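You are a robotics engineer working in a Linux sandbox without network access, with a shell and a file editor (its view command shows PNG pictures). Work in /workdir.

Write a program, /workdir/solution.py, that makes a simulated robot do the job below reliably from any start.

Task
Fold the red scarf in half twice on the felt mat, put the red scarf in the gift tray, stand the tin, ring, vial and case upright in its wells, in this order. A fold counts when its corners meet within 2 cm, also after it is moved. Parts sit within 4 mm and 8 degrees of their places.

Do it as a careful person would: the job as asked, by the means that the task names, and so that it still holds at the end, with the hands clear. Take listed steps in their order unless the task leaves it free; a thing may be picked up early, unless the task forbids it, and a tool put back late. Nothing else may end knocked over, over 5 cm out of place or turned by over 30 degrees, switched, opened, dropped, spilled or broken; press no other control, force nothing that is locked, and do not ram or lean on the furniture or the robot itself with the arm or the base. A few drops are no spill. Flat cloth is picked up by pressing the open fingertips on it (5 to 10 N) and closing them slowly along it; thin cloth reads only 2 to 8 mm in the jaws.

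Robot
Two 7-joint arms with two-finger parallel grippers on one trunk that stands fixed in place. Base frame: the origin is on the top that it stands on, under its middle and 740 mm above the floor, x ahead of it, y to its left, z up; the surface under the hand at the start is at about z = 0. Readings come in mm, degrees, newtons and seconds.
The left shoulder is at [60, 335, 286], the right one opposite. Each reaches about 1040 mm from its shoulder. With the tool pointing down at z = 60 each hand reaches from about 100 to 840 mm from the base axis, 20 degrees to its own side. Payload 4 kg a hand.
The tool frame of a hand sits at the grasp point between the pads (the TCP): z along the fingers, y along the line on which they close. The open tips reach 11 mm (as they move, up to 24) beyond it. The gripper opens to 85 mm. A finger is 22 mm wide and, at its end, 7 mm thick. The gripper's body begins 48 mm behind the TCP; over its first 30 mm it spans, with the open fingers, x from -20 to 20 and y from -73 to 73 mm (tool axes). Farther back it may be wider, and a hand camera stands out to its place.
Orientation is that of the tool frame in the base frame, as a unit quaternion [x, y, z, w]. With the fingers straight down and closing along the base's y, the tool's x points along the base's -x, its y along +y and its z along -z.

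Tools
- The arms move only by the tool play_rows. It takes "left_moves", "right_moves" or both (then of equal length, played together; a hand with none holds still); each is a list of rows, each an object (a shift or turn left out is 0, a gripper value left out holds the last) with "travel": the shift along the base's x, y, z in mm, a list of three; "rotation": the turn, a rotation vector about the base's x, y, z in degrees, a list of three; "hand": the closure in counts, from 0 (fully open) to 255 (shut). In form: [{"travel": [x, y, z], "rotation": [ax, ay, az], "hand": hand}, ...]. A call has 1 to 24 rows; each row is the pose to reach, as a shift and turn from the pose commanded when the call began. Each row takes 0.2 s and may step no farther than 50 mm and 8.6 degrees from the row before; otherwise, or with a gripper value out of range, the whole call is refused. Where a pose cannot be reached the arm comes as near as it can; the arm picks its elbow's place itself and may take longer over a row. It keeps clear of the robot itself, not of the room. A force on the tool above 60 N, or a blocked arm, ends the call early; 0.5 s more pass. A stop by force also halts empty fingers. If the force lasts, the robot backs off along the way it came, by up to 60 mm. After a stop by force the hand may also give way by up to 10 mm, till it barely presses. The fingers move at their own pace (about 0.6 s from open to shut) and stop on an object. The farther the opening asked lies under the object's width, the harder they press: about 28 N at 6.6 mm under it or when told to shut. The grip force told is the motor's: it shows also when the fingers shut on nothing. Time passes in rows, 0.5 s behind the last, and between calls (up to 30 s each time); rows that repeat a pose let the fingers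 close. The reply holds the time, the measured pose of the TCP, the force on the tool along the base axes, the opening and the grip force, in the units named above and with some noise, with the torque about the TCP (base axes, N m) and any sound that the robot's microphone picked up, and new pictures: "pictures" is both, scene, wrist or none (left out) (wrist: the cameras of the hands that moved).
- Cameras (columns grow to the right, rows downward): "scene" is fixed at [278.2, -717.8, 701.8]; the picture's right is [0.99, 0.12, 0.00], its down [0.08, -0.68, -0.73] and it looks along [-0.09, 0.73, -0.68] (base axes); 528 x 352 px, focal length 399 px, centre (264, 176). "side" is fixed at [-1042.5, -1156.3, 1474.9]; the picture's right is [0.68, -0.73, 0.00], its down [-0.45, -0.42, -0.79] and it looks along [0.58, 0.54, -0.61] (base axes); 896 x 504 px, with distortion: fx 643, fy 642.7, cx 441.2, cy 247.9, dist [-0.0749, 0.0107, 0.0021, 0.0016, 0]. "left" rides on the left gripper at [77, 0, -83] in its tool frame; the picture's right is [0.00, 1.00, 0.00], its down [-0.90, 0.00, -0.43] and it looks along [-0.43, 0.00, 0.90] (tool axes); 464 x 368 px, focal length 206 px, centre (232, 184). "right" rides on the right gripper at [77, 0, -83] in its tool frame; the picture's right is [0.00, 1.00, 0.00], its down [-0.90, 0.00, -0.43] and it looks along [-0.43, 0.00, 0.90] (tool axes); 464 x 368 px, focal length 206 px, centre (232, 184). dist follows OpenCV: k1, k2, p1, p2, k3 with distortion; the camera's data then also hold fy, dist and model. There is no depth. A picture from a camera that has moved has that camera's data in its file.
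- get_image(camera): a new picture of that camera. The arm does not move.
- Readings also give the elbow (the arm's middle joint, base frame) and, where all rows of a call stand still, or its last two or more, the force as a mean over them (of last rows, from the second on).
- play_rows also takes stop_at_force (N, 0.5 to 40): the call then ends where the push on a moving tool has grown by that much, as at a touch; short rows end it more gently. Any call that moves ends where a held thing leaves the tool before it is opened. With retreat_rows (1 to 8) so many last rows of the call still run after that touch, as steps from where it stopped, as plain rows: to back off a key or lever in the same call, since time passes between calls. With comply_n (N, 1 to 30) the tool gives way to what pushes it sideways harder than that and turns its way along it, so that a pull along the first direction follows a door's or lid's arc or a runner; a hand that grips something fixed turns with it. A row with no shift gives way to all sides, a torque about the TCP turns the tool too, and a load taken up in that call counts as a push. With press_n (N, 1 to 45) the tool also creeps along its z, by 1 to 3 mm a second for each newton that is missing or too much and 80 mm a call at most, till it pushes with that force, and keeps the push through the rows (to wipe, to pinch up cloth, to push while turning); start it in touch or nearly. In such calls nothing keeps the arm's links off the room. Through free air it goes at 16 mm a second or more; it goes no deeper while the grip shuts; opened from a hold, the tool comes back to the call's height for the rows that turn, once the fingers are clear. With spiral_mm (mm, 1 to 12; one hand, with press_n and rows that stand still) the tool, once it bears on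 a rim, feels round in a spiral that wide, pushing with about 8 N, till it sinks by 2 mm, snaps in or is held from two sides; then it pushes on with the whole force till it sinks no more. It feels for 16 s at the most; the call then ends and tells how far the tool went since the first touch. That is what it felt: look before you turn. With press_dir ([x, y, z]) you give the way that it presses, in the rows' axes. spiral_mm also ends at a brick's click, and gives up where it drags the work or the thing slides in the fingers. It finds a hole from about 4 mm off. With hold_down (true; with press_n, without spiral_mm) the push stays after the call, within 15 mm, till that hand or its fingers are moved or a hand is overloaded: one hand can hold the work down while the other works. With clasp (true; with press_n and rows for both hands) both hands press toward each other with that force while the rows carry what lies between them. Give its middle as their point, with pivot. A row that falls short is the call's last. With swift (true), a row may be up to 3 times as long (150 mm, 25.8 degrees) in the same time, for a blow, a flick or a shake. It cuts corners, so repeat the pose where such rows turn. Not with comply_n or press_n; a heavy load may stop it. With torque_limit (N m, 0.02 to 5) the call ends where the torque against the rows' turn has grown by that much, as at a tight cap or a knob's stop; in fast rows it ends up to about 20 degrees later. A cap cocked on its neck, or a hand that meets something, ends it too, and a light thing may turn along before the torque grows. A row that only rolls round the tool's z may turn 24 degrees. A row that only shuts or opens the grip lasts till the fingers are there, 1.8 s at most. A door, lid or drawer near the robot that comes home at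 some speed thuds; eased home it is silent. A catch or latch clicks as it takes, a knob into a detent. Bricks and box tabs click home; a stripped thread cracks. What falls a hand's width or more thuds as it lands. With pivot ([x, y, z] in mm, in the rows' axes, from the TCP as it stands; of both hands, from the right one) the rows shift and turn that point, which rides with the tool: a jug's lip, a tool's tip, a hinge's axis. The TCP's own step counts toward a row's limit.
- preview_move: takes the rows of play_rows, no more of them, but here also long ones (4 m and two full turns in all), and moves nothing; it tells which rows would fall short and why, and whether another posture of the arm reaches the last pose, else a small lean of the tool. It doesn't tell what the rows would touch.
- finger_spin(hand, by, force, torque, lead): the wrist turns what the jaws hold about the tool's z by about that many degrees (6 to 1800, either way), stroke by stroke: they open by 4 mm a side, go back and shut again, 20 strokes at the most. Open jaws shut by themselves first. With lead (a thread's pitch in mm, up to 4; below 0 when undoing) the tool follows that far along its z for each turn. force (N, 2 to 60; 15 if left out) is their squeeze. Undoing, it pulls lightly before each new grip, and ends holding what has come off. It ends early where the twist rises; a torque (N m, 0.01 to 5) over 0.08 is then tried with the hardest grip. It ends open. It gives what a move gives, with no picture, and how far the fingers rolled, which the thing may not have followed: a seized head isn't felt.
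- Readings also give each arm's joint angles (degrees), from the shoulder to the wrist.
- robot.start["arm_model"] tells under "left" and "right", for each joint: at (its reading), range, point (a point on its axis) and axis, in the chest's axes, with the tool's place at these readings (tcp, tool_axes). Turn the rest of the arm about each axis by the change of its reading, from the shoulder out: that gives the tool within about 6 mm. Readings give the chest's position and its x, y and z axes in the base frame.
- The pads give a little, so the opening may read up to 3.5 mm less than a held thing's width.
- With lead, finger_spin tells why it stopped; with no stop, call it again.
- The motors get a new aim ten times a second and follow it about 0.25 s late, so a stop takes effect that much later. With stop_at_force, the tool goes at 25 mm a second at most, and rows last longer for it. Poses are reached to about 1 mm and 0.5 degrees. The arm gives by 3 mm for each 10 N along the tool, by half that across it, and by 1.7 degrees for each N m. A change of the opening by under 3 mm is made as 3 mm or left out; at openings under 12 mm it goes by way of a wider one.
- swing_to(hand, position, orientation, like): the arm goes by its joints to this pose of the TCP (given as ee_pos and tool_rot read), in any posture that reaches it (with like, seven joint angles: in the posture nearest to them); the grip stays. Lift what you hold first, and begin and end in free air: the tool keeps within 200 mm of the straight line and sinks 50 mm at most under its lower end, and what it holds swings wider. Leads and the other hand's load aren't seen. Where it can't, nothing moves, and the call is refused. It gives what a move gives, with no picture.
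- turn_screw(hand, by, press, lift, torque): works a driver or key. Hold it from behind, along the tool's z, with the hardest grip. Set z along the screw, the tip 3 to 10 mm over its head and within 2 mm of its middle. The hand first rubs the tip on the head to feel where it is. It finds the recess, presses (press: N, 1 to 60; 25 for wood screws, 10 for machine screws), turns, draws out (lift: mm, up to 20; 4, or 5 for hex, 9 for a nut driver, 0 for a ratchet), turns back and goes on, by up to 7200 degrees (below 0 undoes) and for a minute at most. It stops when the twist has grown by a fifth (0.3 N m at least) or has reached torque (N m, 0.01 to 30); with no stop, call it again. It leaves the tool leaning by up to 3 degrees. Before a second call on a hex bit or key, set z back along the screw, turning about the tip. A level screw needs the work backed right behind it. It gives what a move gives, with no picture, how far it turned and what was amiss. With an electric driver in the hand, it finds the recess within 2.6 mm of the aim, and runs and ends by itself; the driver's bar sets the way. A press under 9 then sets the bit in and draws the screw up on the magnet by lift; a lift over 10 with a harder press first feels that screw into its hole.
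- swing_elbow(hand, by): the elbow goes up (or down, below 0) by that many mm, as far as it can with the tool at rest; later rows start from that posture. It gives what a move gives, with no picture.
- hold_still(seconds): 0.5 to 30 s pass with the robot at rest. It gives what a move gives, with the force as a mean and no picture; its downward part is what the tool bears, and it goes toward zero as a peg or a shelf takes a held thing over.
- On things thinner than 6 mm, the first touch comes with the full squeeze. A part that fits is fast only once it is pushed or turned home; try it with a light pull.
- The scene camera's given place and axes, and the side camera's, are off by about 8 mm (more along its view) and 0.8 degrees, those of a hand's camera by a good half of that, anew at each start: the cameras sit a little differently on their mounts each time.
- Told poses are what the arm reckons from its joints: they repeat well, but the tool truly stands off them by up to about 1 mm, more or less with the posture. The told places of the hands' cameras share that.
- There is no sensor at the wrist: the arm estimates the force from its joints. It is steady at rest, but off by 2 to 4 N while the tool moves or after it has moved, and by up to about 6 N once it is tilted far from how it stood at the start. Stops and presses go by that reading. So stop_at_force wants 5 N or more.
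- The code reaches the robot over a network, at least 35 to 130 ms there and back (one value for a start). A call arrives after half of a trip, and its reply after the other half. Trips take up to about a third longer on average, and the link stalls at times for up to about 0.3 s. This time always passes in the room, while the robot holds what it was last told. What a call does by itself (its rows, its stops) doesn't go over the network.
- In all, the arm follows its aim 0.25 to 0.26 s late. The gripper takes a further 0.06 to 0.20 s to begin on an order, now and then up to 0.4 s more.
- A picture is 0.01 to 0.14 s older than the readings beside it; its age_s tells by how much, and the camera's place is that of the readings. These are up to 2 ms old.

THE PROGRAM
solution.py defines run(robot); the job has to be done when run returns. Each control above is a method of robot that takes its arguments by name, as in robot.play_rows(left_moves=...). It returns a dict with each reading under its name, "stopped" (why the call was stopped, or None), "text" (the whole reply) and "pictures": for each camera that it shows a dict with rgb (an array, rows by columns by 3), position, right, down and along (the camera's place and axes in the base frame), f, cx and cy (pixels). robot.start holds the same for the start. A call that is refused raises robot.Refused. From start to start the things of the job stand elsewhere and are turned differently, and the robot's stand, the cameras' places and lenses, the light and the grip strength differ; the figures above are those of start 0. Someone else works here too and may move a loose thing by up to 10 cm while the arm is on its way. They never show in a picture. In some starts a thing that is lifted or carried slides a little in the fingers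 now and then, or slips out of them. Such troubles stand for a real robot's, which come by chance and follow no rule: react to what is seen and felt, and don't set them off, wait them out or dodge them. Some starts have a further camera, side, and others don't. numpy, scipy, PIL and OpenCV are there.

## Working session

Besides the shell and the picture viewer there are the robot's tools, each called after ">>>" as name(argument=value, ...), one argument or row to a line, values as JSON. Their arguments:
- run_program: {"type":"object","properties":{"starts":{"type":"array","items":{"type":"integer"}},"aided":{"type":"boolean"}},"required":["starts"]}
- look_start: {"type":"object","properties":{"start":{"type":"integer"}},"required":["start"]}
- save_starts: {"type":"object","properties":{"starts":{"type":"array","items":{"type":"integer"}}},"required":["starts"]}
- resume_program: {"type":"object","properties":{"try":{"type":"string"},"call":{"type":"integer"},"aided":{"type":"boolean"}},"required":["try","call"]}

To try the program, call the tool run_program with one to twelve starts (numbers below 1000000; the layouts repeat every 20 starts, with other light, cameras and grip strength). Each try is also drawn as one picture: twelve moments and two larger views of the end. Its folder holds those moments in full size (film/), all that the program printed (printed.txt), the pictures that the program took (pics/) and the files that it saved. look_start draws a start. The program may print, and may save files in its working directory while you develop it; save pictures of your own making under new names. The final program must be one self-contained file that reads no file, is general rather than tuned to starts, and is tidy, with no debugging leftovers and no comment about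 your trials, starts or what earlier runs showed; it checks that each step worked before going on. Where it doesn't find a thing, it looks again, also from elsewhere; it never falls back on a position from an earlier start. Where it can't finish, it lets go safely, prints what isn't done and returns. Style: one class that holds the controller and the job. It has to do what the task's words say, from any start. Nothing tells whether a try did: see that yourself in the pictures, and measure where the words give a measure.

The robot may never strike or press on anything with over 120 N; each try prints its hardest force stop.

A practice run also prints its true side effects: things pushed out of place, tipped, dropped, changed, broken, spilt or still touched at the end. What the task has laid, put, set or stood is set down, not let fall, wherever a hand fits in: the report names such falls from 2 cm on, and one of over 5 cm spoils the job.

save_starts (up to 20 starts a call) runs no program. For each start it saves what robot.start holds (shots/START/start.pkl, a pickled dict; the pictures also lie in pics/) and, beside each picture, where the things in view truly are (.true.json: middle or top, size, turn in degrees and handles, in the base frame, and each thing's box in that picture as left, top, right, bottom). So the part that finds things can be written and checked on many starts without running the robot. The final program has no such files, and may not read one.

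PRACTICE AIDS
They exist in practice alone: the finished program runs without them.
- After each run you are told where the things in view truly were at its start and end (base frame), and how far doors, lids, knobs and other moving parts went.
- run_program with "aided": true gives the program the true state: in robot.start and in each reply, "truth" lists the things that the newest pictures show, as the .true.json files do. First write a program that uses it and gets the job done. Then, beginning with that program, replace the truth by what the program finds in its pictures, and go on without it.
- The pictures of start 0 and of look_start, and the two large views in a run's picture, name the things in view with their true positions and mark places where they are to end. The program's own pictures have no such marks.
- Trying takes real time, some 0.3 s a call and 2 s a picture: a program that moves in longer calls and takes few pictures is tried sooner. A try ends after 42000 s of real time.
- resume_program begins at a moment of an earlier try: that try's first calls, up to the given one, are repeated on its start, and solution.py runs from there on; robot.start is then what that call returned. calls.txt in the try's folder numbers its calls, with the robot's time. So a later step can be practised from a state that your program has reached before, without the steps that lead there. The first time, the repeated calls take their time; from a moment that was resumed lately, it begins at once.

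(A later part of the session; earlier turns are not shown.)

```bash
cd /workdir; cat dev/p0_head.py dev/p1_motion.py
```

```text
"""Fold the red scarf twice, lay it in the gift tray and stand four parts in the tray's wells.

Lengths are in mm, angles in degrees, forces in newtons, all in the base frame unless said otherwise.
A hand's yaw is 0 with its camera toward -x and its jaws closing along y; its tilt leans it toward its camera.
The pose of a thing is (x, y, z of its foot, roll, pitch, yaw).
"""
import cv2
import numpy as np
from scipy.ndimage import map_coordinates, maximum_filter
from scipy.optimize import least_squares
from scipy.spatial.transform import Rotation as Rot

SIDES = {"left": 1, "right": -1}
UP = np.array([0.0, 0.0, 1.0])
DOWN = Rot.from_quat([0, 1, 0, 0])
WRIST = 309.0                   # from the TCP back to the wrist's centre
NEAR, FAR = 258.0, 712.0        # distances of the wrist from the shoulder at which the arm works well

SCARF, MAT = 360.0, 3.5         # side of the scarf, height at which it lies
PINCH, HALF = 164.5, 162.0      # from the scarf's middle to each hand when it pinches, and when it carries
FLIP = (    # the second fold's arc about the middle of the first crease: bearing, elevation, radius, roll of the hand
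    (89, 15, 163, 1), (85, 27, 163, 4), (76, 38, 165, 12), (62, 44, 167, 24), (42, 45, 172, 39), (20, 44, 180, 49),
    (0, 43, 187, 52), (-17, 42, 191, 42), (-32, 38, 194, 34), (-45, 34, 195, 24), (-55, 28, 194, 17),
    (-64, 22, 188, 12), (-73, 17, 177, 8), (-90, 7, 163, 0))
LEAD = 25.0                     # the hand turns this far ahead of that arc, so that the inner layer comes along
SPAN, BIAS = 32.0, 5.0          # opening of the jaws for that pinch, and their turn against the edge
NUDGE, GATHER = 44.0, 64.0      # how far the four corners are pushed together, and the opening that takes them
ROLL = 5.0                      # lifts the inner finger clear of the cloth while the outer one pushes
DROOP = 180.0                   # length of the folded scarf as it hangs from its corners
INSERT_TOP, WELL_FLOOR = 16.0, 8.0
BAY = 147.0                     # from the row of wells to the middle of the tray's free bay
PARTS = {                       # width, height, place of the well along the row; in the order of the task
    "tin": (50.0, 25.0, 74.0),
    "ring": (32.0, 26.0, 16.5),
    "vial": (23.0, 42.0, -27.5),
    "case": (44.0, 29.0, -77.0),
}
OPEN_BY = 16.0                  # the jaws come down this much wider than the part
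HOVERS = (110.0, 55.0)          # heights over the grasp from which a part is looked at
CARRY = 44.0                    # least height of a carried part's foot

# Pictures are read in three tones: log brightness, log red over green and log blue over green.
LIGHT, RED, BLUE = np.eye(3)
CUES = {    # the tone in which a part stands out, that patch's size and height, and its ranges of red and blue
    "tin": (RED + BLUE, 20.0, 25.0, (0.04, 0.65), (-0.14, 0.22)),
    "ring": (-LIGHT, 9.0, 26.0, (0.11, 1.2), (-1.3, -0.08)),
    "vial": (-RED - 0.5 * BLUE, 8.0, 24.0, (-1.0, 0.15), (-1.5, -0.2)),
    "case": (BLUE - RED, 24.0, 22.0, (-0.8, -0.04), (0.15, 1.2)),
}
LIKELY = 0.42                   # share of a part's edges that must show from afar, to go and look closer
SURE = {"tin": 0.45, "ring": 0.7, "vial": 0.48, "case": 0.62}       # the share that must show from close by


class Job:
    """Controller and job. A step that cannot be done raises RuntimeError, which work() reports."""

    def __init__(self, robot):
        self.robot = robot
        self.now = robot.start
        self.model = {s: {k: np.array(v, float) for k, v in robot.start["arm_model"][s].items()} for s in SIDES}
        self.chest = np.array(robot.start["chest position"], float)
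        self.chest_axes = np.array(robot.start["chest axes"], float).T
        self.shoulder = {s: self.chest + self.chest_axes @ (self.model[s]["point"][0] * (1, 1, 0)) for s in SIDES}
        self.mount = {s: np.zeros(6) for s in SIDES}
        self.strength = {}
        self.scarf = {}
        self.insert = None
        self.loose = {}
        self.astray = None
        self.done = []

    # ------------------------------------------------------------------ readings and kinematics

    def call(self, name, **args):
        self.now = getattr(self.robot, name)(**args)
        return self.now

    def pos(self, side):
        return np.array(self.now[side + "_ee_pos"], float)

    def ori(self, side):
        return Rot.from_quat(self.now[side + "_tool_rot"])

    def width(self, side):
        return float(self.now[side + "_width"])

    @staticmethod
    def tool(yaw, tilt=0.0):
        return Rot.from_euler("z", yaw, degrees=True) * DOWN * Rot.from_euler("y", -tilt, degrees=True)

    @staticmethod
    def counts(width):
        return int(round(np.clip(255 * (1 - width / 85.0), 0, 255)))

    @staticmethod
    def tip(width):
        """How far the fingertips reach beyond the TCP at this opening."""
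        return 24.0 - 13.0 * (width / 85.0) ** 2

    def wrist(self, side, pos, rot):
        """The wrist's centre, seen from the shoulder."""
        return pos - WRIST * rot.apply(UP) - self.shoulder[side]

    def strain(self, side, pos, rot):
        """How far the wrist would be outside the room in which the arm works well."""
        reach = self.wrist(side, pos, rot)
        distance = np.linalg.norm(reach)
        return max(0.0, NEAR - distance, distance - FAR, 190.0 - np.linalg.norm(reach[:2]))

    def leaning(self, side, pos, yaw, toward=None):
        """The pose at pos that leans no more than its reach asks, along the arm or along the bearing given."""
        pos = np.array(pos, float)
        toward = self.bearing(pos - self.shoulder[side]) if toward is None else toward
        hinge = np.r_[self.heading(toward + 90), 0]
        turns = [Rot.from_rotvec(hinge * np.radians(lean)) * self.tool(yaw) for lean in sorted(range(-36, 37), key=abs)]
        return pos, min(turns, key=lambda rot: self.strain(side, pos, rot))

    def within(self, side, point, least, most):
        """The point, shifted along the arm until it lies between these distances from the shoulder."""
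        out = point - self.shoulder[side][:2]
        return point + out * (np.clip(np.linalg.norm(out), least, most) / np.linalg.norm(out) - 1)

    def chain(self, side, joints):
        """TCP, tool axes, and a point and the axis of each joint."""
        model = self.model[side]
        turn, shift = self.chest_axes, self.chest
        points, axes = np.empty((7, 3)), np.empty((7, 3))
        steps = Rot.from_rotvec(model["axis"] * np.radians(joints - model["at"])[:, None]).as_matrix()
        for i in range(7):
            points[i] = turn @ model["point"][i] + shift
            axes[i] = turn @ model["axis"][i]
            turn = turn @ steps[i]
            shift = points[i] - turn @ model["point"][i]
        return turn @ model["tcp"] + shift, turn @ model["tool_axes"].T, points, axes

    def posture(self, side, pos, rot):
        """Joint angles that reach a pose with the elbow up, or None."""
        model, goal = self.model[side], rot.as_matrix()
        low, high = model["range"].T + np.array([[1.5], [-1.5]])
        joints = np.array([self.bearing(self.wrist(side, pos, rot)) * np.sign(model["axis"][0][2]), 25, 0, 100, 0, 55, 0])
        _, facing, _, axes = self.chain(side, joints)
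        twist = Rot.from_matrix(goal @ facing.T).as_quat()
        joints[6] = (np.degrees(2 * np.arctan2(twist[:3] @ axes[6], twist[3])) + 180) % 360 - 180
        for step in range(60):
            joints = np.clip(joints, low, high)
            tcp, facing, points, axes = self.chain(side, joints)
            error = np.r_[(pos - tcp) / 300.0, Rot.from_matrix(goal @ facing.T).as_rotvec()]
            if step > 5 and np.abs(error).max() < 2e-3:
                return joints
            jacobian = np.vstack([np.cross(axes, tcp - points).T / 300.0, axes.T])
            inverse = jacobian.T @ np.linalg.inv(jacobian @ jacobian.T + 2e-3 * np.eye(6))
            upright = -0.3 * np.radians(joints) * (np.arange(7) == 2) * (step < 25)
            change = inverse @ error + upright - inverse @ (jacobian @ upright)
            joints = joints + np.degrees(change * min(1.0, 0.4 / max(np.abs(change).max(), 1e-9)))
        return None

    def stance(self, side, pos, rot):
        """A pose as the wrist's radius and bearing about the shoulder, height, unwrapped yaw and the hand's lean."""
        reach = self.wrist(side, pos, rot)
        _, _, z, w = (DOWN.inv() * rot).as_quat()
        bearing = self.bearing(reach)
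        yaw = bearing + (-np.degrees(2 * np.arctan2(z, w)) - bearing) % 360
        lean = np.degrees((self.tool(yaw).inv() * rot).as_rotvec())
        return np.r_[np.linalg.norm(reach[:2]), bearing, pos[2], yaw, lean[:2]]

    def from_stance(self, side, stance):
        radius, bearing, z, yaw = stance[:4]
        rot = self.tool(yaw) * Rot.from_rotvec(np.radians(np.r_[stance[4:], 0]))
        return np.r_[self.shoulder[side][:2] + radius * self.heading(bearing) + WRIST * rot.apply(UP)[:2], z], rot

    # ------------------------------------------------------------------ moving

    def rows(self, rows, **options):
        return self.call("play_rows", **{side + "_moves": r for side, r in rows.items()}, **options)

    def grip(self, sides, *widths):
        self.rows({side: [{"hand": self.counts(w)} for w in widths] for side in sides})

    def spaced(self, paths, step):
        """Rows of poses through the waypoints of each hand; a waypoint is a position or (position, rotation)."""
        last = {side: (self.pos(side), self.ori(side)) for side in paths}
        rows = []
        for waypoints in zip(*paths.values()):
            goal = {s: w if isinstance(w, tuple) else (w, last[s][1]) for s, w in zip(paths, waypoints)}
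            legs = {s: (goal[s][0] - last[s][0], (goal[s][1] * last[s][1].inv()).as_rotvec()) for s in paths}
            count = max(1, *(int(np.ceil(max(np.linalg.norm(shift) / step, np.degrees(np.linalg.norm(turn)) / 8.0)))
                             for shift, turn in legs.values()))
            rows += [{s: (last[s][0] + f * shift, Rot.from_rotvec(f * turn) * last[s][1])
                      for s, (shift, turn) in legs.items()} for f in np.arange(1, count + 1) / count]
            last = goal
        return rows

    def near(self, side, pos, rot, distance=6.0):
        return (np.linalg.norm(self.pos(side) - pos) < distance
                and np.degrees((rot * self.ori(side).inv()).magnitude()) < distance / 2)

    def follow(self, rows, grip=None, **options):
        """Plays rows of poses; tells whether the hands got through them."""
        hand = {} if grip is None else {"hand": self.counts(grip)}
        while rows:
            batch, rows = rows[:24], rows[24:]
            moves = {}
            for side in batch[0]:
                here, back = self.pos(side), self.ori(side).inv()
                moves[side] = [{"travel": (row[side][0] - here).tolist(),
                                "rotation": np.degrees((row[side][1] * back).as_rotvec()).tolist(), **hand}
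                               for row in batch]
            if self.rows(moves, **options)["stopped"] or not all(self.near(s, *p, 8.0) for s, p in batch[-1].items()):
                return False
            rows = rows and self.spaced({side: [row[side] for row in rows] for side in rows[0]}, 49.0)
        return True

    def move(self, paths, step=45.0, **options):
        return self.follow(self.spaced(paths, step), **options)

    def swing(self, side, pos, rot):
        """Goes by the joints, to an elbow-up posture where there is one."""
        like = self.posture(side, pos, rot)
        try:
            self.call("swing_to", hand=side, position=pos.tolist(), orientation=rot.as_quat().tolist(),
                      **({} if like is None else {"like": like.tolist()}))
        except self.robot.Refused:
            return False
        return self.near(side, pos, rot)

    def orbit(self, side, pos, rot, step=40.0):
        """Poses round the shoulder, the way that keeps the wrist within its reach and its range of turn."""
        start, end = self.stance(side, self.pos(side), self.ori(side)), self.stance(side, pos, rot)
        span = end - start
        length = np.linalg.norm([span[0], np.radians(span[1]) * max(start[0], end[0]), span[2]])
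        count = int(max(length / step, np.linalg.norm(span[3:]) / 7.5)) + 1
        return [self.from_stance(side, start + span * (k + 1) / count) for k in range(count)]

    def travel(self, side, pos, rot, **options):
        """Takes an empty hand through free air."""
        if self.move({side: self.orbit(side, pos, rot)}, step=48.0, **options):
            return True
        self.rise(side, 200.0)
        return (self.swing(side, np.r_[pos[:2], max(pos[2], 160.0)], rot)
                and self.move({side: [(pos, rot)]}, **options))

    def rise(self, side, z, **options):
        if self.pos(side)[2] < z - 3:
            self.move({side: [np.r_[self.pos(side)[:2], z]]}, **options)

    def view_from(self, side, point, z, yaw):
        """A view from a pose in free air, or None where the hand does not get there."""
        if self.travel(side, *self.leaning(side, np.r_[point, z], yaw), grip=85.0):
            return self.look(side)
        return None

    def park(self, side):
        """Takes a hand up and over to its own side of the scarf."""
        sign = SIDES[side]
        aside = sign * max(335.0, sign * self.scarf[side][1] + 200.0)
        if not self.travel(side, *self.leaning(side, [350.0, aside, 360.0], 180.0), grip=85.0):
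            raise RuntimeError(f"the {side} hand cannot get out of the way")
```

```bash
cd /workdir; cat dev/p3_cloth.py
```

```text
    # ------------------------------------------------------------------ finding the work

    def survey(self):
        """Finds the scarf and the tray, and learns from the scarf's hem how each camera sits on its hand."""
        self.grip(SIDES, 0, 0)
        self.strength = {side: self.now[side + "_grip_force"] for side in SIDES}
        for side in SIDES:
            self.rise(side, 330.0)
        self.grip(SIDES, 85.0)
        for side, sign in SIDES.items():
            if not self.swing(side, *self.leaning(side, [380.0, sign * 270.0, 400.0], 180.0)):
                raise RuntimeError(f"the {side} hand cannot get over the table")
        views = {side: [self.look(side)] for side in SIDES}
        square = self.flat_scarf(views["left"] + views["right"])
        for side, point in (("left", (420, 100)), ("left", (420, 480)), ("right", (420, -100)), ("right", (420, -480))):
            if square is None:
                views[side] += filter(None, [self.view_from(side, point, 400.0, 180.0)])
                square = self.flat_scarf(views[side][-1:])
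        if square is None:
            raise RuntimeError("the flat scarf is not in sight")
        self.scarf = {side: square for side in SIDES}
        self.park("right")
        for side in SIDES:
            self.study_scarf(side, views[side])
            self.park(side)
        self.find_tray(self.mounted(views["right"][0], self.mount["right"]))

    def study_scarf(self, side, views):
        sign = SIDES[side]
        for _ in range(3):
            middle, angle = self.scarf[side][:2], self.scarf[side][2]
            for offset, z, yaw, reach in (((0, 0), 340, 180, 590), ((0, 150), 200, 180 + 90 * sign, 620),
                                          ((110, 160), 140, 180, 660), ((-90, 120), 220, 180 - 90 * sign, 620)):
                point = self.within(side, middle + self.turned([offset[0], sign * offset[1]], angle), 220, reach)
                views = views + list(filter(None, [self.view_from(side, point, z, yaw + angle)]))
            mount, square, error = self.calibrate(views, self.scarf[side])
            if error < 1.5 and len(views) > 2:
                self.mount[side], self.scarf[side] = mount, square
                return
            views, self.scarf[side] = [], square
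        raise RuntimeError("the views of the scarf do not agree")

    def find_tray(self, view=None):
        """Finds the insert from above, then measures its wells from two sides."""
        rough = view and self.find_insert(view)
        for point in ((380, -200), (330, -450), (250, -650), (520, -400)):
            if rough is None:
                view = self.view_from("right", point, 380.0, 180.0)
                rough = view and self.find_insert(view)
        if rough is None:
            raise RuntimeError("the gift tray is not in sight")
        self.insert = rough

    # ------------------------------------------------------------------ handling cloth

    def press(self, rows, force):
        self.rows(rows, press_n=force, press_dir=[0, 0, -1])

    def shut(self, sides):
        """Shuts the jaws on cloth. Jaws that stall on the mat are eased off it until they bite."""
        self.grip(sides, 0)
        for _ in range(4):
            sides = [side for side in sides if self.now[side + "_grip_force"] < 0.7 * self.strength[side]]
            if sides:
                self.rows({side: [{"travel": [0, 0, 2.0], "hand": 255}] * 4 for side in sides})

    def squeeze(self, sides, start, end, force, rows=1):
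        """Changes the opening while the fingertips stay pressed on the mat."""
        self.press({side: [{"hand": self.counts(w), "travel": [0, 0, self.tip(w) - self.tip(start)]}
                           for w in np.linspace(start, end, rows + 1)[1:]] for side in sides}, force)

    def ridge(self, side, outward):
        """How deep the hem is notched between the fingers, as it is where the cloth has risen between them."""
        view = self.look(side)
        along, out = np.meshgrid(np.arange(-36.0, 37.0), np.arange(-5.0, 40.0, 0.5), indexing="ij")
        points = self.pos(side)[:2] + self.turned(np.dstack([out, along]), outward)
        tones = self.sample(view["tones"], self.project(view, np.dstack([points, np.full(out.shape, MAT)])))
        hem, along = np.where((tones[..., 1] > 0.55) & (tones[..., 2] > -0.3), out, -5.0).max(1), along[:, 0]
        beside = np.abs(along) > 20
        return (np.polyval(np.polyfit(along[beside], hem[beside], 1), along) - hem)[np.abs(along) < 8].max()

    def pinch(self, spots, angle):
        """Presses the open fingertips on at each hand's spot by an edge and closes them on a ridge of cloth."""
        empty = list(spots)
        force = float(np.clip(1.45 * np.mean(list(self.strength.values())), 22, 42))    # more would slow the jaws
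        for attempt in range(4):
            landing = MAT + 1.3 + self.tip(SPAN)
            turn = {side: self.tool(angle + 180 + 90 * SIDES[side] + BIAS + 2 * attempt) for side in empty}
            if not self.move({side: [(np.r_[spots[side], landing + above], turn[side]) for above in (20, 0)]
                              for side in empty}, grip=SPAN):
                raise RuntimeError("the fingers cannot get down to the scarf")
            self.press({side: [{}] * 4 for side in empty}, force)
            self.squeeze(empty, SPAN, 15.0, force)
            self.press({side: [{}] * 3 for side in empty}, 8.0)
            risen = [side for side in empty if self.ridge(side, angle + 90 * SIDES[side]) > 2.3 or attempt > 1]
            flat = [side for side in empty if side not in risen]
            if risen:
                self.squeeze(risen, 15.0, 4.5, 8.0)
                self.shut(risen)
            if flat:
                self.squeeze(flat, 15.0, SPAN, 6.0, rows=4)
            empty = flat + [side for side in risen if self.width(side) < 1.0]
            if not empty:
                return
            self.move({side: [self.pos(side) + 20 * UP] for side in empty})
        raise RuntimeError("the fingers get no hold of the scarf")

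    def carry_cloth(self, paths, step):
        """Moves hands that hold cloth. A stop for a lost load counts only if the jaws are empty too."""
        rows = self.spaced(paths, step)
        for _ in range(4):
            arrived = self.follow(rows)
            if min(self.width(side) for side in paths) < 0.25:
                raise RuntimeError("the scarf slipped out of the fingers")
            if arrived:
                return
            side = next(iter(paths))
            passed = int(np.argmin([np.linalg.norm(row[side][0] - self.pos(side)) for row in rows]))
            rows = self.spaced({side: [row[side] for row in rows[passed:]] for side in paths}, 49.0)
        raise RuntimeError("the hands cannot carry the scarf on")

    def cloth_outline(self, view, z):
        """The scarf's outline on the level z."""
        contours = cv2.findContours(self.cloth(view), cv2.RETR_EXTERNAL, cv2.CHAIN_APPROX_NONE)[0]
        if not contours or len(contours[0]) < 40:
            raise RuntimeError("the scarf is not where it was laid")
        return self.ground(view, contours[0][:, 0].astype(float), z)

    @staticmethod
    def corner(outline, signs):
        """Where the outermost edges meet at the corner that points along these signs of x and y."""
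        points = outline * signs
        tip = points[points.sum(1).argmax()]
        return points[np.linalg.norm(points - tip, axis=1) < 25].max(0) * signs

    def fold_once(self):
        """Lifts the scarf by the middles of two opposite edges and lays it down halved. Both hands keep hold."""
        middle, angle = self.scarf["left"][:2], self.scarf["left"][2]
        spots = {side: self.scarf[side][:2] + self.turned([0, sign * PINCH], self.scarf[side][2])
                 for side, sign in SIDES.items()}
        for side, sign in SIDES.items():
            if not self.travel(side, np.r_[spots[side], 130.0], self.tool(angle + 180 + 90 * sign)):
                raise RuntimeError("the scarf's edge is out of reach")
        self.pinch(spots, angle)

        def both(waypoints):
            return {side: [self.leaning(side, np.r_[point + self.turned([0, sign * HALF], angle), z],
                                        angle + 180 + 90 * sign, angle + 90) for point, z in waypoints]
                    for side, sign in SIDES.items()}

        hang = middle + self.turned([590.0 - middle[0], np.clip(100.0 - middle[1], -25, 110)], angle)
        self.carry_cloth(both([(middle, 100), (middle, 235), ((middle + hang) / 2, 235), (hang, 235)]), 35.0)
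        self.rows({side: [{}] * 5 for side in SIDES})
        back = -self.heading(angle)
        self.carry_cloth(both([(hang + back * run, z) for run, z in ((30, 222), (55, 190), (255, 50), (280, 36))]), 25.0)
        return hang + back * 280, angle

    def fold_again(self, crease, angle):
        """The left hand turns its end of the crease over onto the other one. Gives the open corner."""
        def at(x, y, z):
            return np.r_[crease + self.turned([x, y], angle), z]

        self.grip(["right"], 26.0)
        self.move({"right": [at(-5, -HALF, 110)]})
        half = self.turned(self.outline_from(at(150, -100, 240), angle) - crease, -angle)
        far, near = self.corner(half, (1, 1)), self.corner(half, (1, -1))
        shift = np.clip(self.flip_shift(far, near), -25, 25)
        self.travel("right", *self.leaning("right", at(110, -HALF - 300, 240), 180.0))
        path = []
        for bearing, elevation, radius, roll in FLIP:
            out, up = radius * self.heading(elevation)
            rot = (Rot.from_rotvec(np.r_[self.heading(bearing + angle), 0] * np.radians(roll))
                   * self.tool(180.0 + angle + bearing - LEAD * self.heading(bearing)[0]))
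            point = at(*(out * self.heading(bearing) + shift * (90 - bearing) / 180), MAT + 0.5 + up)
            path.append((point - 16 * rot.apply(UP), rot))
        self.carry_cloth({"left": path}, 25.0)
        self.grip(["left"], 26.0)
        self.move({"left": [self.pos("left") + 70 * UP, at(80, -60, 190)]})
        self.park("left")
        return self.open_corner(at(*near, 0)[:2], angle)

    def outline_from(self, pos, angle):
        view = self.view_from("right", self.within("right", pos[:2], 250, 660), pos[2], 180.0 + angle)
        if view is None:
            raise RuntimeError("the right hand cannot get over the scarf to look at it")
        return self.cloth_outline(view, MAT + 1)

    def open_corner(self, expected, angle):
        outline = self.outline_from(np.r_[expected + self.turned([-50, 20], angle), 130.0], angle)
        return self.turned(self.corner(self.turned(outline, -angle), (1, -1)), angle)

    def flip_shift(self, far, near):
        """Where the hand has to end so that the far corners come down on the near ones."""
        ahead, aside = near[0] - far[0] + 3.5, far[1] + near[1] + 6.5
        return 0.8 * ahead, 0.8 * (aside - ahead)

    def blade(self, point, bearing, width, roll):
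        """The right hand's pose when its outer finger stands on the mat at point and faces along the bearing."""
        ahead = np.r_[self.heading(bearing), 0]
        lean = Rot.from_rotvec(np.cross(ahead, UP) * np.radians(roll))
        rot = lean * self.tool(bearing + 90)
        edge = np.r_[point, MAT + 7 * np.sin(np.radians(roll))]
        return edge + lean.apply(ahead) * width / 2 - rot.apply(UP) * self.tip(width), rot

    def plough(self, stations):
        """Slides the outer finger over the mat through stations (x, y, bearing, opening, roll), pushing the cloth."""
        stations = np.array(stations, float)
        start, rot = self.blade(stations[0, :2], *stations[0, 2:])
        self.rise("right", 60.0)
        if not (self.travel("right", start + 35 * UP, rot, grip=stations[0, 3])
                and self.move({"right": [(start + 1.5 * UP, rot)]})):
            raise RuntimeError("the fingers cannot get down beside the scarf's corner")
        self.press({"right": [{}] * 5}, 12.0)
        rows = []
        for a, b in zip(stations, stations[1:]):
            for station in np.linspace(a, b, int(np.ceil((np.abs(b - a) / (20, 20, 7, 16, 4)).max())) + 1)[1:]:
                pos, turn = self.blade(station[:2], *station[2:])
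                rows.append({"hand": self.counts(station[3]), "travel": (pos - start).tolist(),
                             "rotation": np.degrees((turn * rot.inv()).as_rotvec()).tolist()})
        self.press({"right": rows}, 12.0)

    def gather(self, point, bearing, span):
        """Stations that close the jaws along the bearing, the inner finger standing still, from this opening."""
        return [(*(point + self.heading(bearing) * (span - width)), bearing, width, roll)
                for width, roll in ((span, ROLL), (32.0, ROLL), (12.0, 0.0), (6.0, 0.0))]

    def take_corners(self, corner, angle):
        """Pushes the four corners together along the diagonal and gathers them into the right hand."""
        bearing = 135.0 + angle
        inward = self.heading(bearing)
        for _ in range(3):
            self.plough([(*(corner - 6 * inward), bearing, GATHER, ROLL)]
                        + self.gather(corner + NUDGE * inward, bearing, GATHER))
            self.shut(["right"])
            spot = self.pos("right")
            lift = [spot + np.r_[inward * run, up] for run, up in ((3, 15), (20, 40), (55, 55))]
            self.move({"right": lift}, step=15.0)
            if self.width("right") > 0.25 and not self.left_behind(spot):
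                return
            self.move({"right": [spot + np.r_[-inward * run, up] for run, up in ((0, 45), (25, 20), (25, 4))]}, step=15.0)
            self.grip(["right"], 15, 25)
            self.rise("right", 100.0)
            corner = self.open_corner(corner, angle)
        raise RuntimeError("the fingers do not get all layers of the scarf")

    def left_behind(self, spot):
        """Whether cloth still lies at the spot from which the corners were lifted."""
        view = self.look("right")
        return self.sample(self.cloth(view).astype(float), self.project(view, np.r_[spot[:2], MAT][None]))[0] > 0.5

    def stow_scarf(self, corner, angle):
        """Lets the folded scarf hang from its four corners and lays it in the bay along a diagonal."""
        self.take_corners(corner, angle)
        here, inward = self.pos("right")[:2], self.heading(135.0 + angle)
        self.carry_cloth({"right": [self.leaning("right", np.r_[here + inward * run, z], 225.0 + angle)
                                    for run, z in ((45, 170), (60, DROOP + 90))]}, 30.0)
        bay = self.insert[:2] + self.turned([0, BAY + 3], self.insert[5])
        trail = max((self.insert[5] + a for a in (135.0, 45.0)), key=lambda a: min(
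            np.linalg.norm(bay + run * self.heading(a) - self.shoulder["right"][:2]) for run in (124, -46)))
        bay += self.turned([12 * self.heading(trail - self.insert[5])[0], 0], self.insert[5])

        def over(run, z):
            return self.leaning("right", np.r_[bay + run * self.heading(trail), z], trail + 90)

        self.carry_cloth({"right": self.orbit("right", *over(124, DROOP + 90), step=28.0)}, 45.0)
        self.rows({"right": [{}] * 5})
        self.carry_cloth({"right": [over(*p) for p in ((124, DROOP + 35), (104, DROOP + 5), (-11, 62), (-46, 32))]}, 20.0)
        self.grip(["right"], 15, 25)
        self.move({"right": [self.pos("right") + 30 * UP, over(-36, 110)]})
        view = self.view_from("right", self.within("right", bay, 260, 640), 220.0, 180.0)
        x, y = self.turned(self.cloth_outline(view, 10.0) - self.insert[:2], -self.insert[5]).T
        self.report_bay(x, y)
        if np.abs(x).max() > 118 or np.abs(y - BAY).max() > 118:
            raise RuntimeError("the scarf does not lie inside the tray's bay")

    def report_bay(self, x, y):
        pass
```

```bash
cd /workdir; cat dev/p2_vision.py
```

```text
    # ------------------------------------------------------------------ pictures

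    @staticmethod
    def develop(picture):
        """A view: the picture's tones and the camera as the arm tells it."""
        rgb = np.asarray(picture["rgb"], np.float32)
        logs = np.log(cv2.GaussianBlur(rgb, (0, 0), 0.6) + 6)
        return {"tones": np.dstack([logs.mean(2), logs[..., 0] - logs[..., 1], logs[..., 2] - logs[..., 1]]),
                "redness": rgb[..., 0] - rgb[..., 1],
                "told": (np.array(picture["position"], float),
                         np.array([picture[k] for k in ("right", "down", "along")], float).T),
                "f": picture["f"], "centre": np.array([picture["cx"], picture["cy"]]) - 0.5}

    @staticmethod
    def mounted(view, mount):
        """The view with its camera corrected by a shift and a turn on its mount."""
        eye, axes = view["told"]
        return dict(view, eye=eye + axes @ mount[:3], axes=axes @ Rot.from_rotvec(np.radians(mount[3:])).as_matrix())

    def look(self, side):
        reply = self.rows({side: [{}]}, pictures="wrist")
        return self.mounted(self.develop(reply["pictures"][side]), self.mount[side])

    @staticmethod
    def project(view, points):
        local = (points - view["eye"]) @ view["axes"]
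        return view["f"] * local[..., :2] / np.maximum(local[..., 2:], 1e-3) + view["centre"]

    @staticmethod
    def ground(view, pixels, z):
        """Where the rays through these pixels meet the level z; rays that do not go down end far away."""
        rays = np.c_[(pixels - view["centre"]) / view["f"], np.ones(len(pixels))] @ view["axes"].T
        return view["eye"][:2] + rays[:, :2] * (z - view["eye"][2]) / np.minimum(rays[:, 2:], -1e-3)

    @staticmethod
    def sample(image, pixels):
        """Values between the pixels; NaN outside the picture."""
        if image.ndim == 3:
            return np.stack([Job.sample(image[..., k], pixels) for k in range(3)], -1)
        return map_coordinates(image, [pixels[..., 1], pixels[..., 0]], order=1, cval=np.nan)

    @staticmethod
    def heading(angle):
        return np.array([np.cos(np.radians(angle)), np.sin(np.radians(angle))])

    @staticmethod
    def bearing(vector):
        return float(np.degrees(np.arctan2(vector[1], vector[0])))

    @staticmethod
    def turned(vectors, angle):
        c, s = Job.heading(angle)
        return np.asarray(vectors, float) @ np.array([[c, s], [-s, c]])

    # ------------------------------------------------------------------ seeing the scarf

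    @staticmethod
    def cloth(view):
        """Mask of the largest red patch, with the dots of its pattern filled."""
        tones = view["tones"]
        red = ((tones[..., 1] > 0.65) & (tones[..., 2] > -0.25)).astype(np.uint8)
        red = cv2.morphologyEx(red, cv2.MORPH_CLOSE, np.ones((9, 9), np.uint8))
        patches = cv2.findContours(red, cv2.RETR_EXTERNAL, cv2.CHAIN_APPROX_NONE)[0]
        mask = np.zeros_like(red)
        if patches:
            cv2.drawContours(mask, [max(patches, key=cv2.contourArea)], 0, 1, -1)
        return mask

    def hem(self, view):
        """Pixels, to a fraction, at which the scarf borders on the mat."""
        contours = cv2.findContours(self.cloth(view), cv2.RETR_EXTERNAL, cv2.CHAIN_APPROX_NONE)[0]
        if not contours or len(contours[0]) < 40:
            return np.empty((0, 2))
        border = contours[0][:, 0].astype(float)
        along = np.roll(border, -4, 0) - np.roll(border, 4, 0)
        outward = np.c_[-along[:, 1], along[:, 0]] / np.maximum(np.linalg.norm(along, axis=1), 1e-6)[:, None]
        probes = border[:, None] + np.arange(-3, 3.01, 0.5)[:, None] * outward[:, None]
        redness, tones = self.sample(view["redness"], probes), self.sample(view["tones"], probes)
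        inner, outer = redness[:, :3].max(1), redness[:, -1]
        on_mat = ((tones[:, -1, 0] > tones[:, 0, 0] - 0.35) & (tones[:, -1, 1] < 0.25) & (tones[:, -1, 2] > -0.35)
                  & (inner - outer > 20))
        share = np.clip((redness - outer[:, None]) / np.maximum(inner - outer, 1)[:, None], 0, 1)
        return (border + (0.5 * share[:, 3:].sum(1) - 1.75)[:, None] * outward)[on_mat]

    def flat_scarf(self, views):
        """Rough middle and angle of the flat scarf, or None unless all of it shows."""
        points = np.vstack([self.ground(v, self.hem(v), MAT) for v in views]).astype(np.float32)
        if len(points) < 100:
            return None
        middle, size, angle = cv2.minAreaRect(points)
        if np.abs(np.array(size) - SCARF).max() > 30:
            return None
        return np.r_[middle, (angle + 45) % 90 - 45]

    def calibrate(self, views, square):
        """Finds the camera's mount and the scarf's square that agree best with its hem in all views."""
        hems = [self.hem(v)[::2] for v in views]

        def misfit(x):
            points = np.vstack([self.ground(self.mounted(v, x[:6]), h, MAT) for v, h in zip(views, hems)])
            return np.r_[np.abs(self.turned(points - x[6:8], -x[8])).max(1) - x[9] / 2, x[:3] / 5, x[3:6] / 0.5]

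        rough = least_squares(misfit, np.r_[np.zeros(6), square, SCARF], loss="soft_l1", f_scale=5)
        fine = least_squares(misfit, rough.x, loss="cauchy", f_scale=0.6)
        errors = np.split(np.abs(fine.fun[:-6]), np.cumsum([len(h) for h in hems])[:-1])
        return fine.x[:6], fine.x[6:9], max(np.percentile(e, 70) for e in errors if len(e))

    # ------------------------------------------------------------------ seeing rigid things
    # A thing is drawn as edge points: place, direction, and the mix of tones that rises by 1 to the right of it.

    @staticmethod
    def arc(radius, z, rise, middle=(0.0, 0.0), toward=0.0, span=360.0, count=32):
        angles = np.radians(toward + ((np.arange(count) + 0.5) / count - 0.5) * span)
        c, s = np.cos(angles), np.sin(angles)
        return np.c_[middle[0] + radius * c, middle[1] + radius * s, np.full(count, z), -s, c, np.zeros(count),
                     np.tile(rise, (count, 1))]

    @staticmethod
    def stroke(start, end, rise, count=8):
        start, span = np.array(start, float), np.subtract(end, start)
        return np.c_[start + np.linspace(0.14, 0.86, count)[:, None] * span,
                     np.tile(np.r_[span / np.linalg.norm(span), rise], (count, 1))]

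    def flanks(self, radius, height, toward, rise):
        """The two sides of an upright cylinder that is seen from this bearing; the tones rise inward."""
        flank = radius * self.heading(toward + 90)
        return np.vstack([self.stroke(np.r_[flank, height], np.r_[flank, 0], rise, 6),
                          self.stroke(np.r_[-flank, 0], np.r_[-flank, height], rise, 6)])

    def square(self, side, z, rises, middle=(0.0, 0.0)):
        corners = [np.r_[self.heading(90 * k - 45) * side / 2 ** 0.5 + middle, z] for k in range(5)]
        return np.vstack([self.stroke(a, b, rise, 10) for a, b, rise in zip(corners, corners[1:], rises)])

    def drawing(self, name, eye):
        """The edges of a thing, in its own frame, that a camera at eye sees."""
        if name == "tin":
            return np.vstack([self.arc(24.1, 25.0, -BLUE / 0.13 - LIGHT / 0.3), self.arc(20.5, 25.0, -RED / 0.08)])
        near = self.bearing(eye)
        if name == "ring":
            return np.vstack([self.arc(10.55, 26.3, LIGHT / 0.3, count=24), self.flanks(16.2, 25, near, (RED - BLUE) / 0.1),
                              self.arc(15.2, 1.0, (BLUE - RED) / 0.15, toward=near, span=170, count=12),
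                              self.arc(16.2, 25.0, (BLUE - RED) / 0.08, toward=near + 180, span=170, count=6)])
        if name == "vial":
            return np.vstack([self.arc(8.6, 31.3, (-RED - 0.2 * LIGHT) / 0.2, toward=near, span=130, count=16),
                              self.arc(9.85, 41.4, -LIGHT / 0.15, toward=near, span=170, count=12),
                              self.flanks(11.1, 30, near, -(RED + 0.2 * LIGHT) / 0.15)])
        if name == "case":
            walls = [eye[:2] @ self.heading(90 * k) > 22 + 0.05 * eye[2] for k in range(4)]
            return self.square(44.0, 29.0, [-LIGHT / 0.3 if shows else (RED - BLUE) / 0.35 for shows in walls])
        edges = [self.stroke((106, 41.4, INSERT_TOP), (-106, 41.4, INSERT_TOP), (LIGHT - RED) / 0.3, 24)]
        for part, (width, _, place) in PARTS.items():
            if part in self.done:
                seat = np.r_[place, 0, WELL_FLOOR, np.zeros(6)]
                edges.append(self.drawing(part, eye - seat[:3]) + seat)
            elif part == self.astray:
                continue
            elif part == "case":
                edges.append(self.square(width + 2, INSERT_TOP, [LIGHT / 0.12] * 4, (place, 0)))
            else:
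                edges.append(self.arc(width / 2 + 1, INSERT_TOP, LIGHT / 0.12, (place, 0)))
        return np.vstack(edges)

    @staticmethod
    def attitude(pose):
        return Rot.from_euler("zyx", pose[:2:-1], degrees=True)

    def seen_edges(self, view, name, pose):
        return self.drawing(name, self.attitude(pose).inv().apply(view["eye"] - pose[:3]))

    def imaged(self, view, edges, pose):
        """Pixels of the edge points of a thing at this pose, and the normals there."""
        turn = self.attitude(pose).as_matrix().T
        points = edges[:, :3] @ turn + pose[:3]
        pixels = self.project(view, points)
        along = self.project(view, points + 0.5 * edges[:, 3:6] @ turn) - pixels
        return pixels, np.c_[-along[:, 1], along[:, 0]] / np.maximum(np.linalg.norm(along, axis=1), 1e-9)[:, None]

    def contrast(self, view, edges, pixels, normals):
        step = self.sample(view["tones"], pixels + normals) - self.sample(view["tones"], pixels - normals)
        return np.nan_to_num((step * edges[:, 6:]).sum(-1))

    def snap(self, view, name, pose, reach):
        """Slides a thing's drawing over the picture by up to reach pixels; gives the best pose and its support."""
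        edges = self.seen_edges(view, name, pose)
        pixels, normals = self.imaged(view, edges, pose)
        grid = np.arange(-reach, reach + 0.1, max(1.0, reach / 8))
        shifts = np.stack(np.meshgrid(grid, grid), -1).reshape(-1, 2)
        support = np.clip(self.contrast(view, edges, pixels + shifts[:, None], normals), -1, 1).mean(1)
        level = pose[2] + edges[:, 2].mean()
        anchor = self.project(view, np.r_[pose[:2], level])
        place = self.ground(view, anchor + shifts[[support.argmax()]], level)[0]
        return np.r_[place, pose[2:]], support.max()

    def fit(self, views, name, pose, free=None, reaches=(4, 2)):
        """Draws a thing onto the nearest edges in the views; gives its pose and the share of it that shows."""
        pose = np.array(pose, float)
        free = list(free or ((0, 1, 5) if name in ("case", "insert") else (0, 1)))
        for reach in reaches:
            matches = []
            for view in views:
                edges = self.seen_edges(view, name, pose)
                pixels, normals = self.imaged(view, edges, pose)
                steps = np.arange(-reach - 0.5, reach + 0.51, 0.5)
                rise = self.contrast(view, edges, pixels + steps[:, None, None] * normals, normals)
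                best = (rise * np.exp(-0.5 * (steps[:, None] / reach) ** 2))[1:-1].argmax(0) + 1
                before, peak, after = (rise[best + k, np.arange(len(best))] for k in (-1, 0, 1))
                nudge = np.clip(0.25 * (after - before) / np.maximum(2 * peak - before - after, 1e-6), -0.5, 0.5)
                matches.append((view, edges, pixels + (steps[best] + nudge)[:, None] * normals, normals,
                                np.sqrt(np.clip(peak, 0, 1))))

            def misfit(change, start=pose, matches=matches):
                trial = start.copy()
                trial[free] += change
                return np.concatenate([((self.imaged(v, e, trial)[0] - found) * n).sum(1) * weight
                                       for v, e, found, n, weight in matches] + [change / 100])

            pose[free] += least_squares(misfit, np.zeros(len(free)), loss="cauchy", f_scale=reach / 5).x
        rises = [self.contrast(v, e, *self.imaged(v, e, pose)) for v, e, *_ in matches]
        return pose, float(np.clip(np.concatenate(rises), -1, 1).mean())

    def find_insert(self, view):
        """Pose of the purple insert, its y toward the tray's bay, or None."""
        tones = view["tones"]
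        purple = ((tones[..., 1] > 0.17) & (tones[..., 1] < 0.55) & (tones[..., 2] > 0.11)).astype(np.uint8)
        purple = cv2.morphologyEx(purple, cv2.MORPH_OPEN, np.ones((3, 3), np.uint8))
        for patch in cv2.findContours(purple, cv2.RETR_EXTERNAL, cv2.CHAIN_APPROX_NONE)[0]:
            points = self.ground(view, patch[:, 0].astype(float), INSERT_TOP).astype(np.float32)
            middle, size, angle = cv2.minAreaRect(points)
            if 180 < max(size) < 230 and 50 < min(size) < 100:
                angle += 90 * (size[1] > size[0])
                starts = [self.snap(view, "insert", np.r_[middle, 0, 0, 0, (a + 180) % 360 - 180], 8)[0]
                          for a in (angle, angle + 180)]
                pose, support = max((self.fit([view], "insert", p) for p in starts), key=lambda found: found[1])
                if support > 0.35:
                    return pose
        return None

    def in_tray_frame(self, point):
        return self.turned(point[:2] - self.insert[:2], -self.insert[5])

    def on_table(self, place):
        """Whether a part could stand here: round the tray, clear of it and of the robot's posts."""
        x, y = self.in_tray_frame(place)
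        return (abs(x) < 450 and -300 < y < 260 and not (abs(x) < 115 and -50 < y < 262)
                and min(np.linalg.norm(place - post[:2]) for post in (self.chest, self.shoulder["right"])) > 60)

    def blobs(self, view, name, level):
        """Places, on this level, of the patches that have a part's colour and size; the clearest first."""
        tone, size, _, reds, blues = CUES[name]
        size *= view["f"] / (view["eye"][2] - level)
        cue = (view["tones"] @ tone).astype(np.float32)
        peaks = cv2.GaussianBlur(cue, (0, 0), 0.5 * size) - cv2.GaussianBlur(cue, (0, 0), 1.2 * size)
        _, red, blue = cv2.split(cv2.GaussianBlur(view["tones"], (0, 0), 1.0))
        tinted = (reds[0] < red) & (red < reds[1]) & (blues[0] < blue) & (blue < blues[1])
        rows, columns = np.nonzero((peaks == maximum_filter(peaks, 7)) & (peaks > 0.02) & tinted)
        return self.ground(view, np.c_[columns, rows][np.argsort(-peaks[rows, columns])].astype(float), level)

    def find_part(self, view, name, allowed):
        """Pose and support of the likeliest upright part at the places on the table that are allowed."""
        reach = round(12 * view["f"] / (view["eye"][2] - CUES[name][2]))
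        yaws = range(0, 90, 10) if name == "case" else (0,)
        places = [place for place in self.blobs(view, name, CUES[name][2]) if self.on_table(place) and allowed(place)]
        starts = [self.snap(view, name, np.r_[place, 0, 0, 0, yaw], reach)
                  for place in places[:36 // len(yaws)] for yaw in yaws]
        fits = [self.fit([view], name, pose) for pose, _ in sorted(starts, key=lambda start: -start[1])[:3]]
        return max(fits, key=lambda found: found[1], default=(None, 0.0))
```

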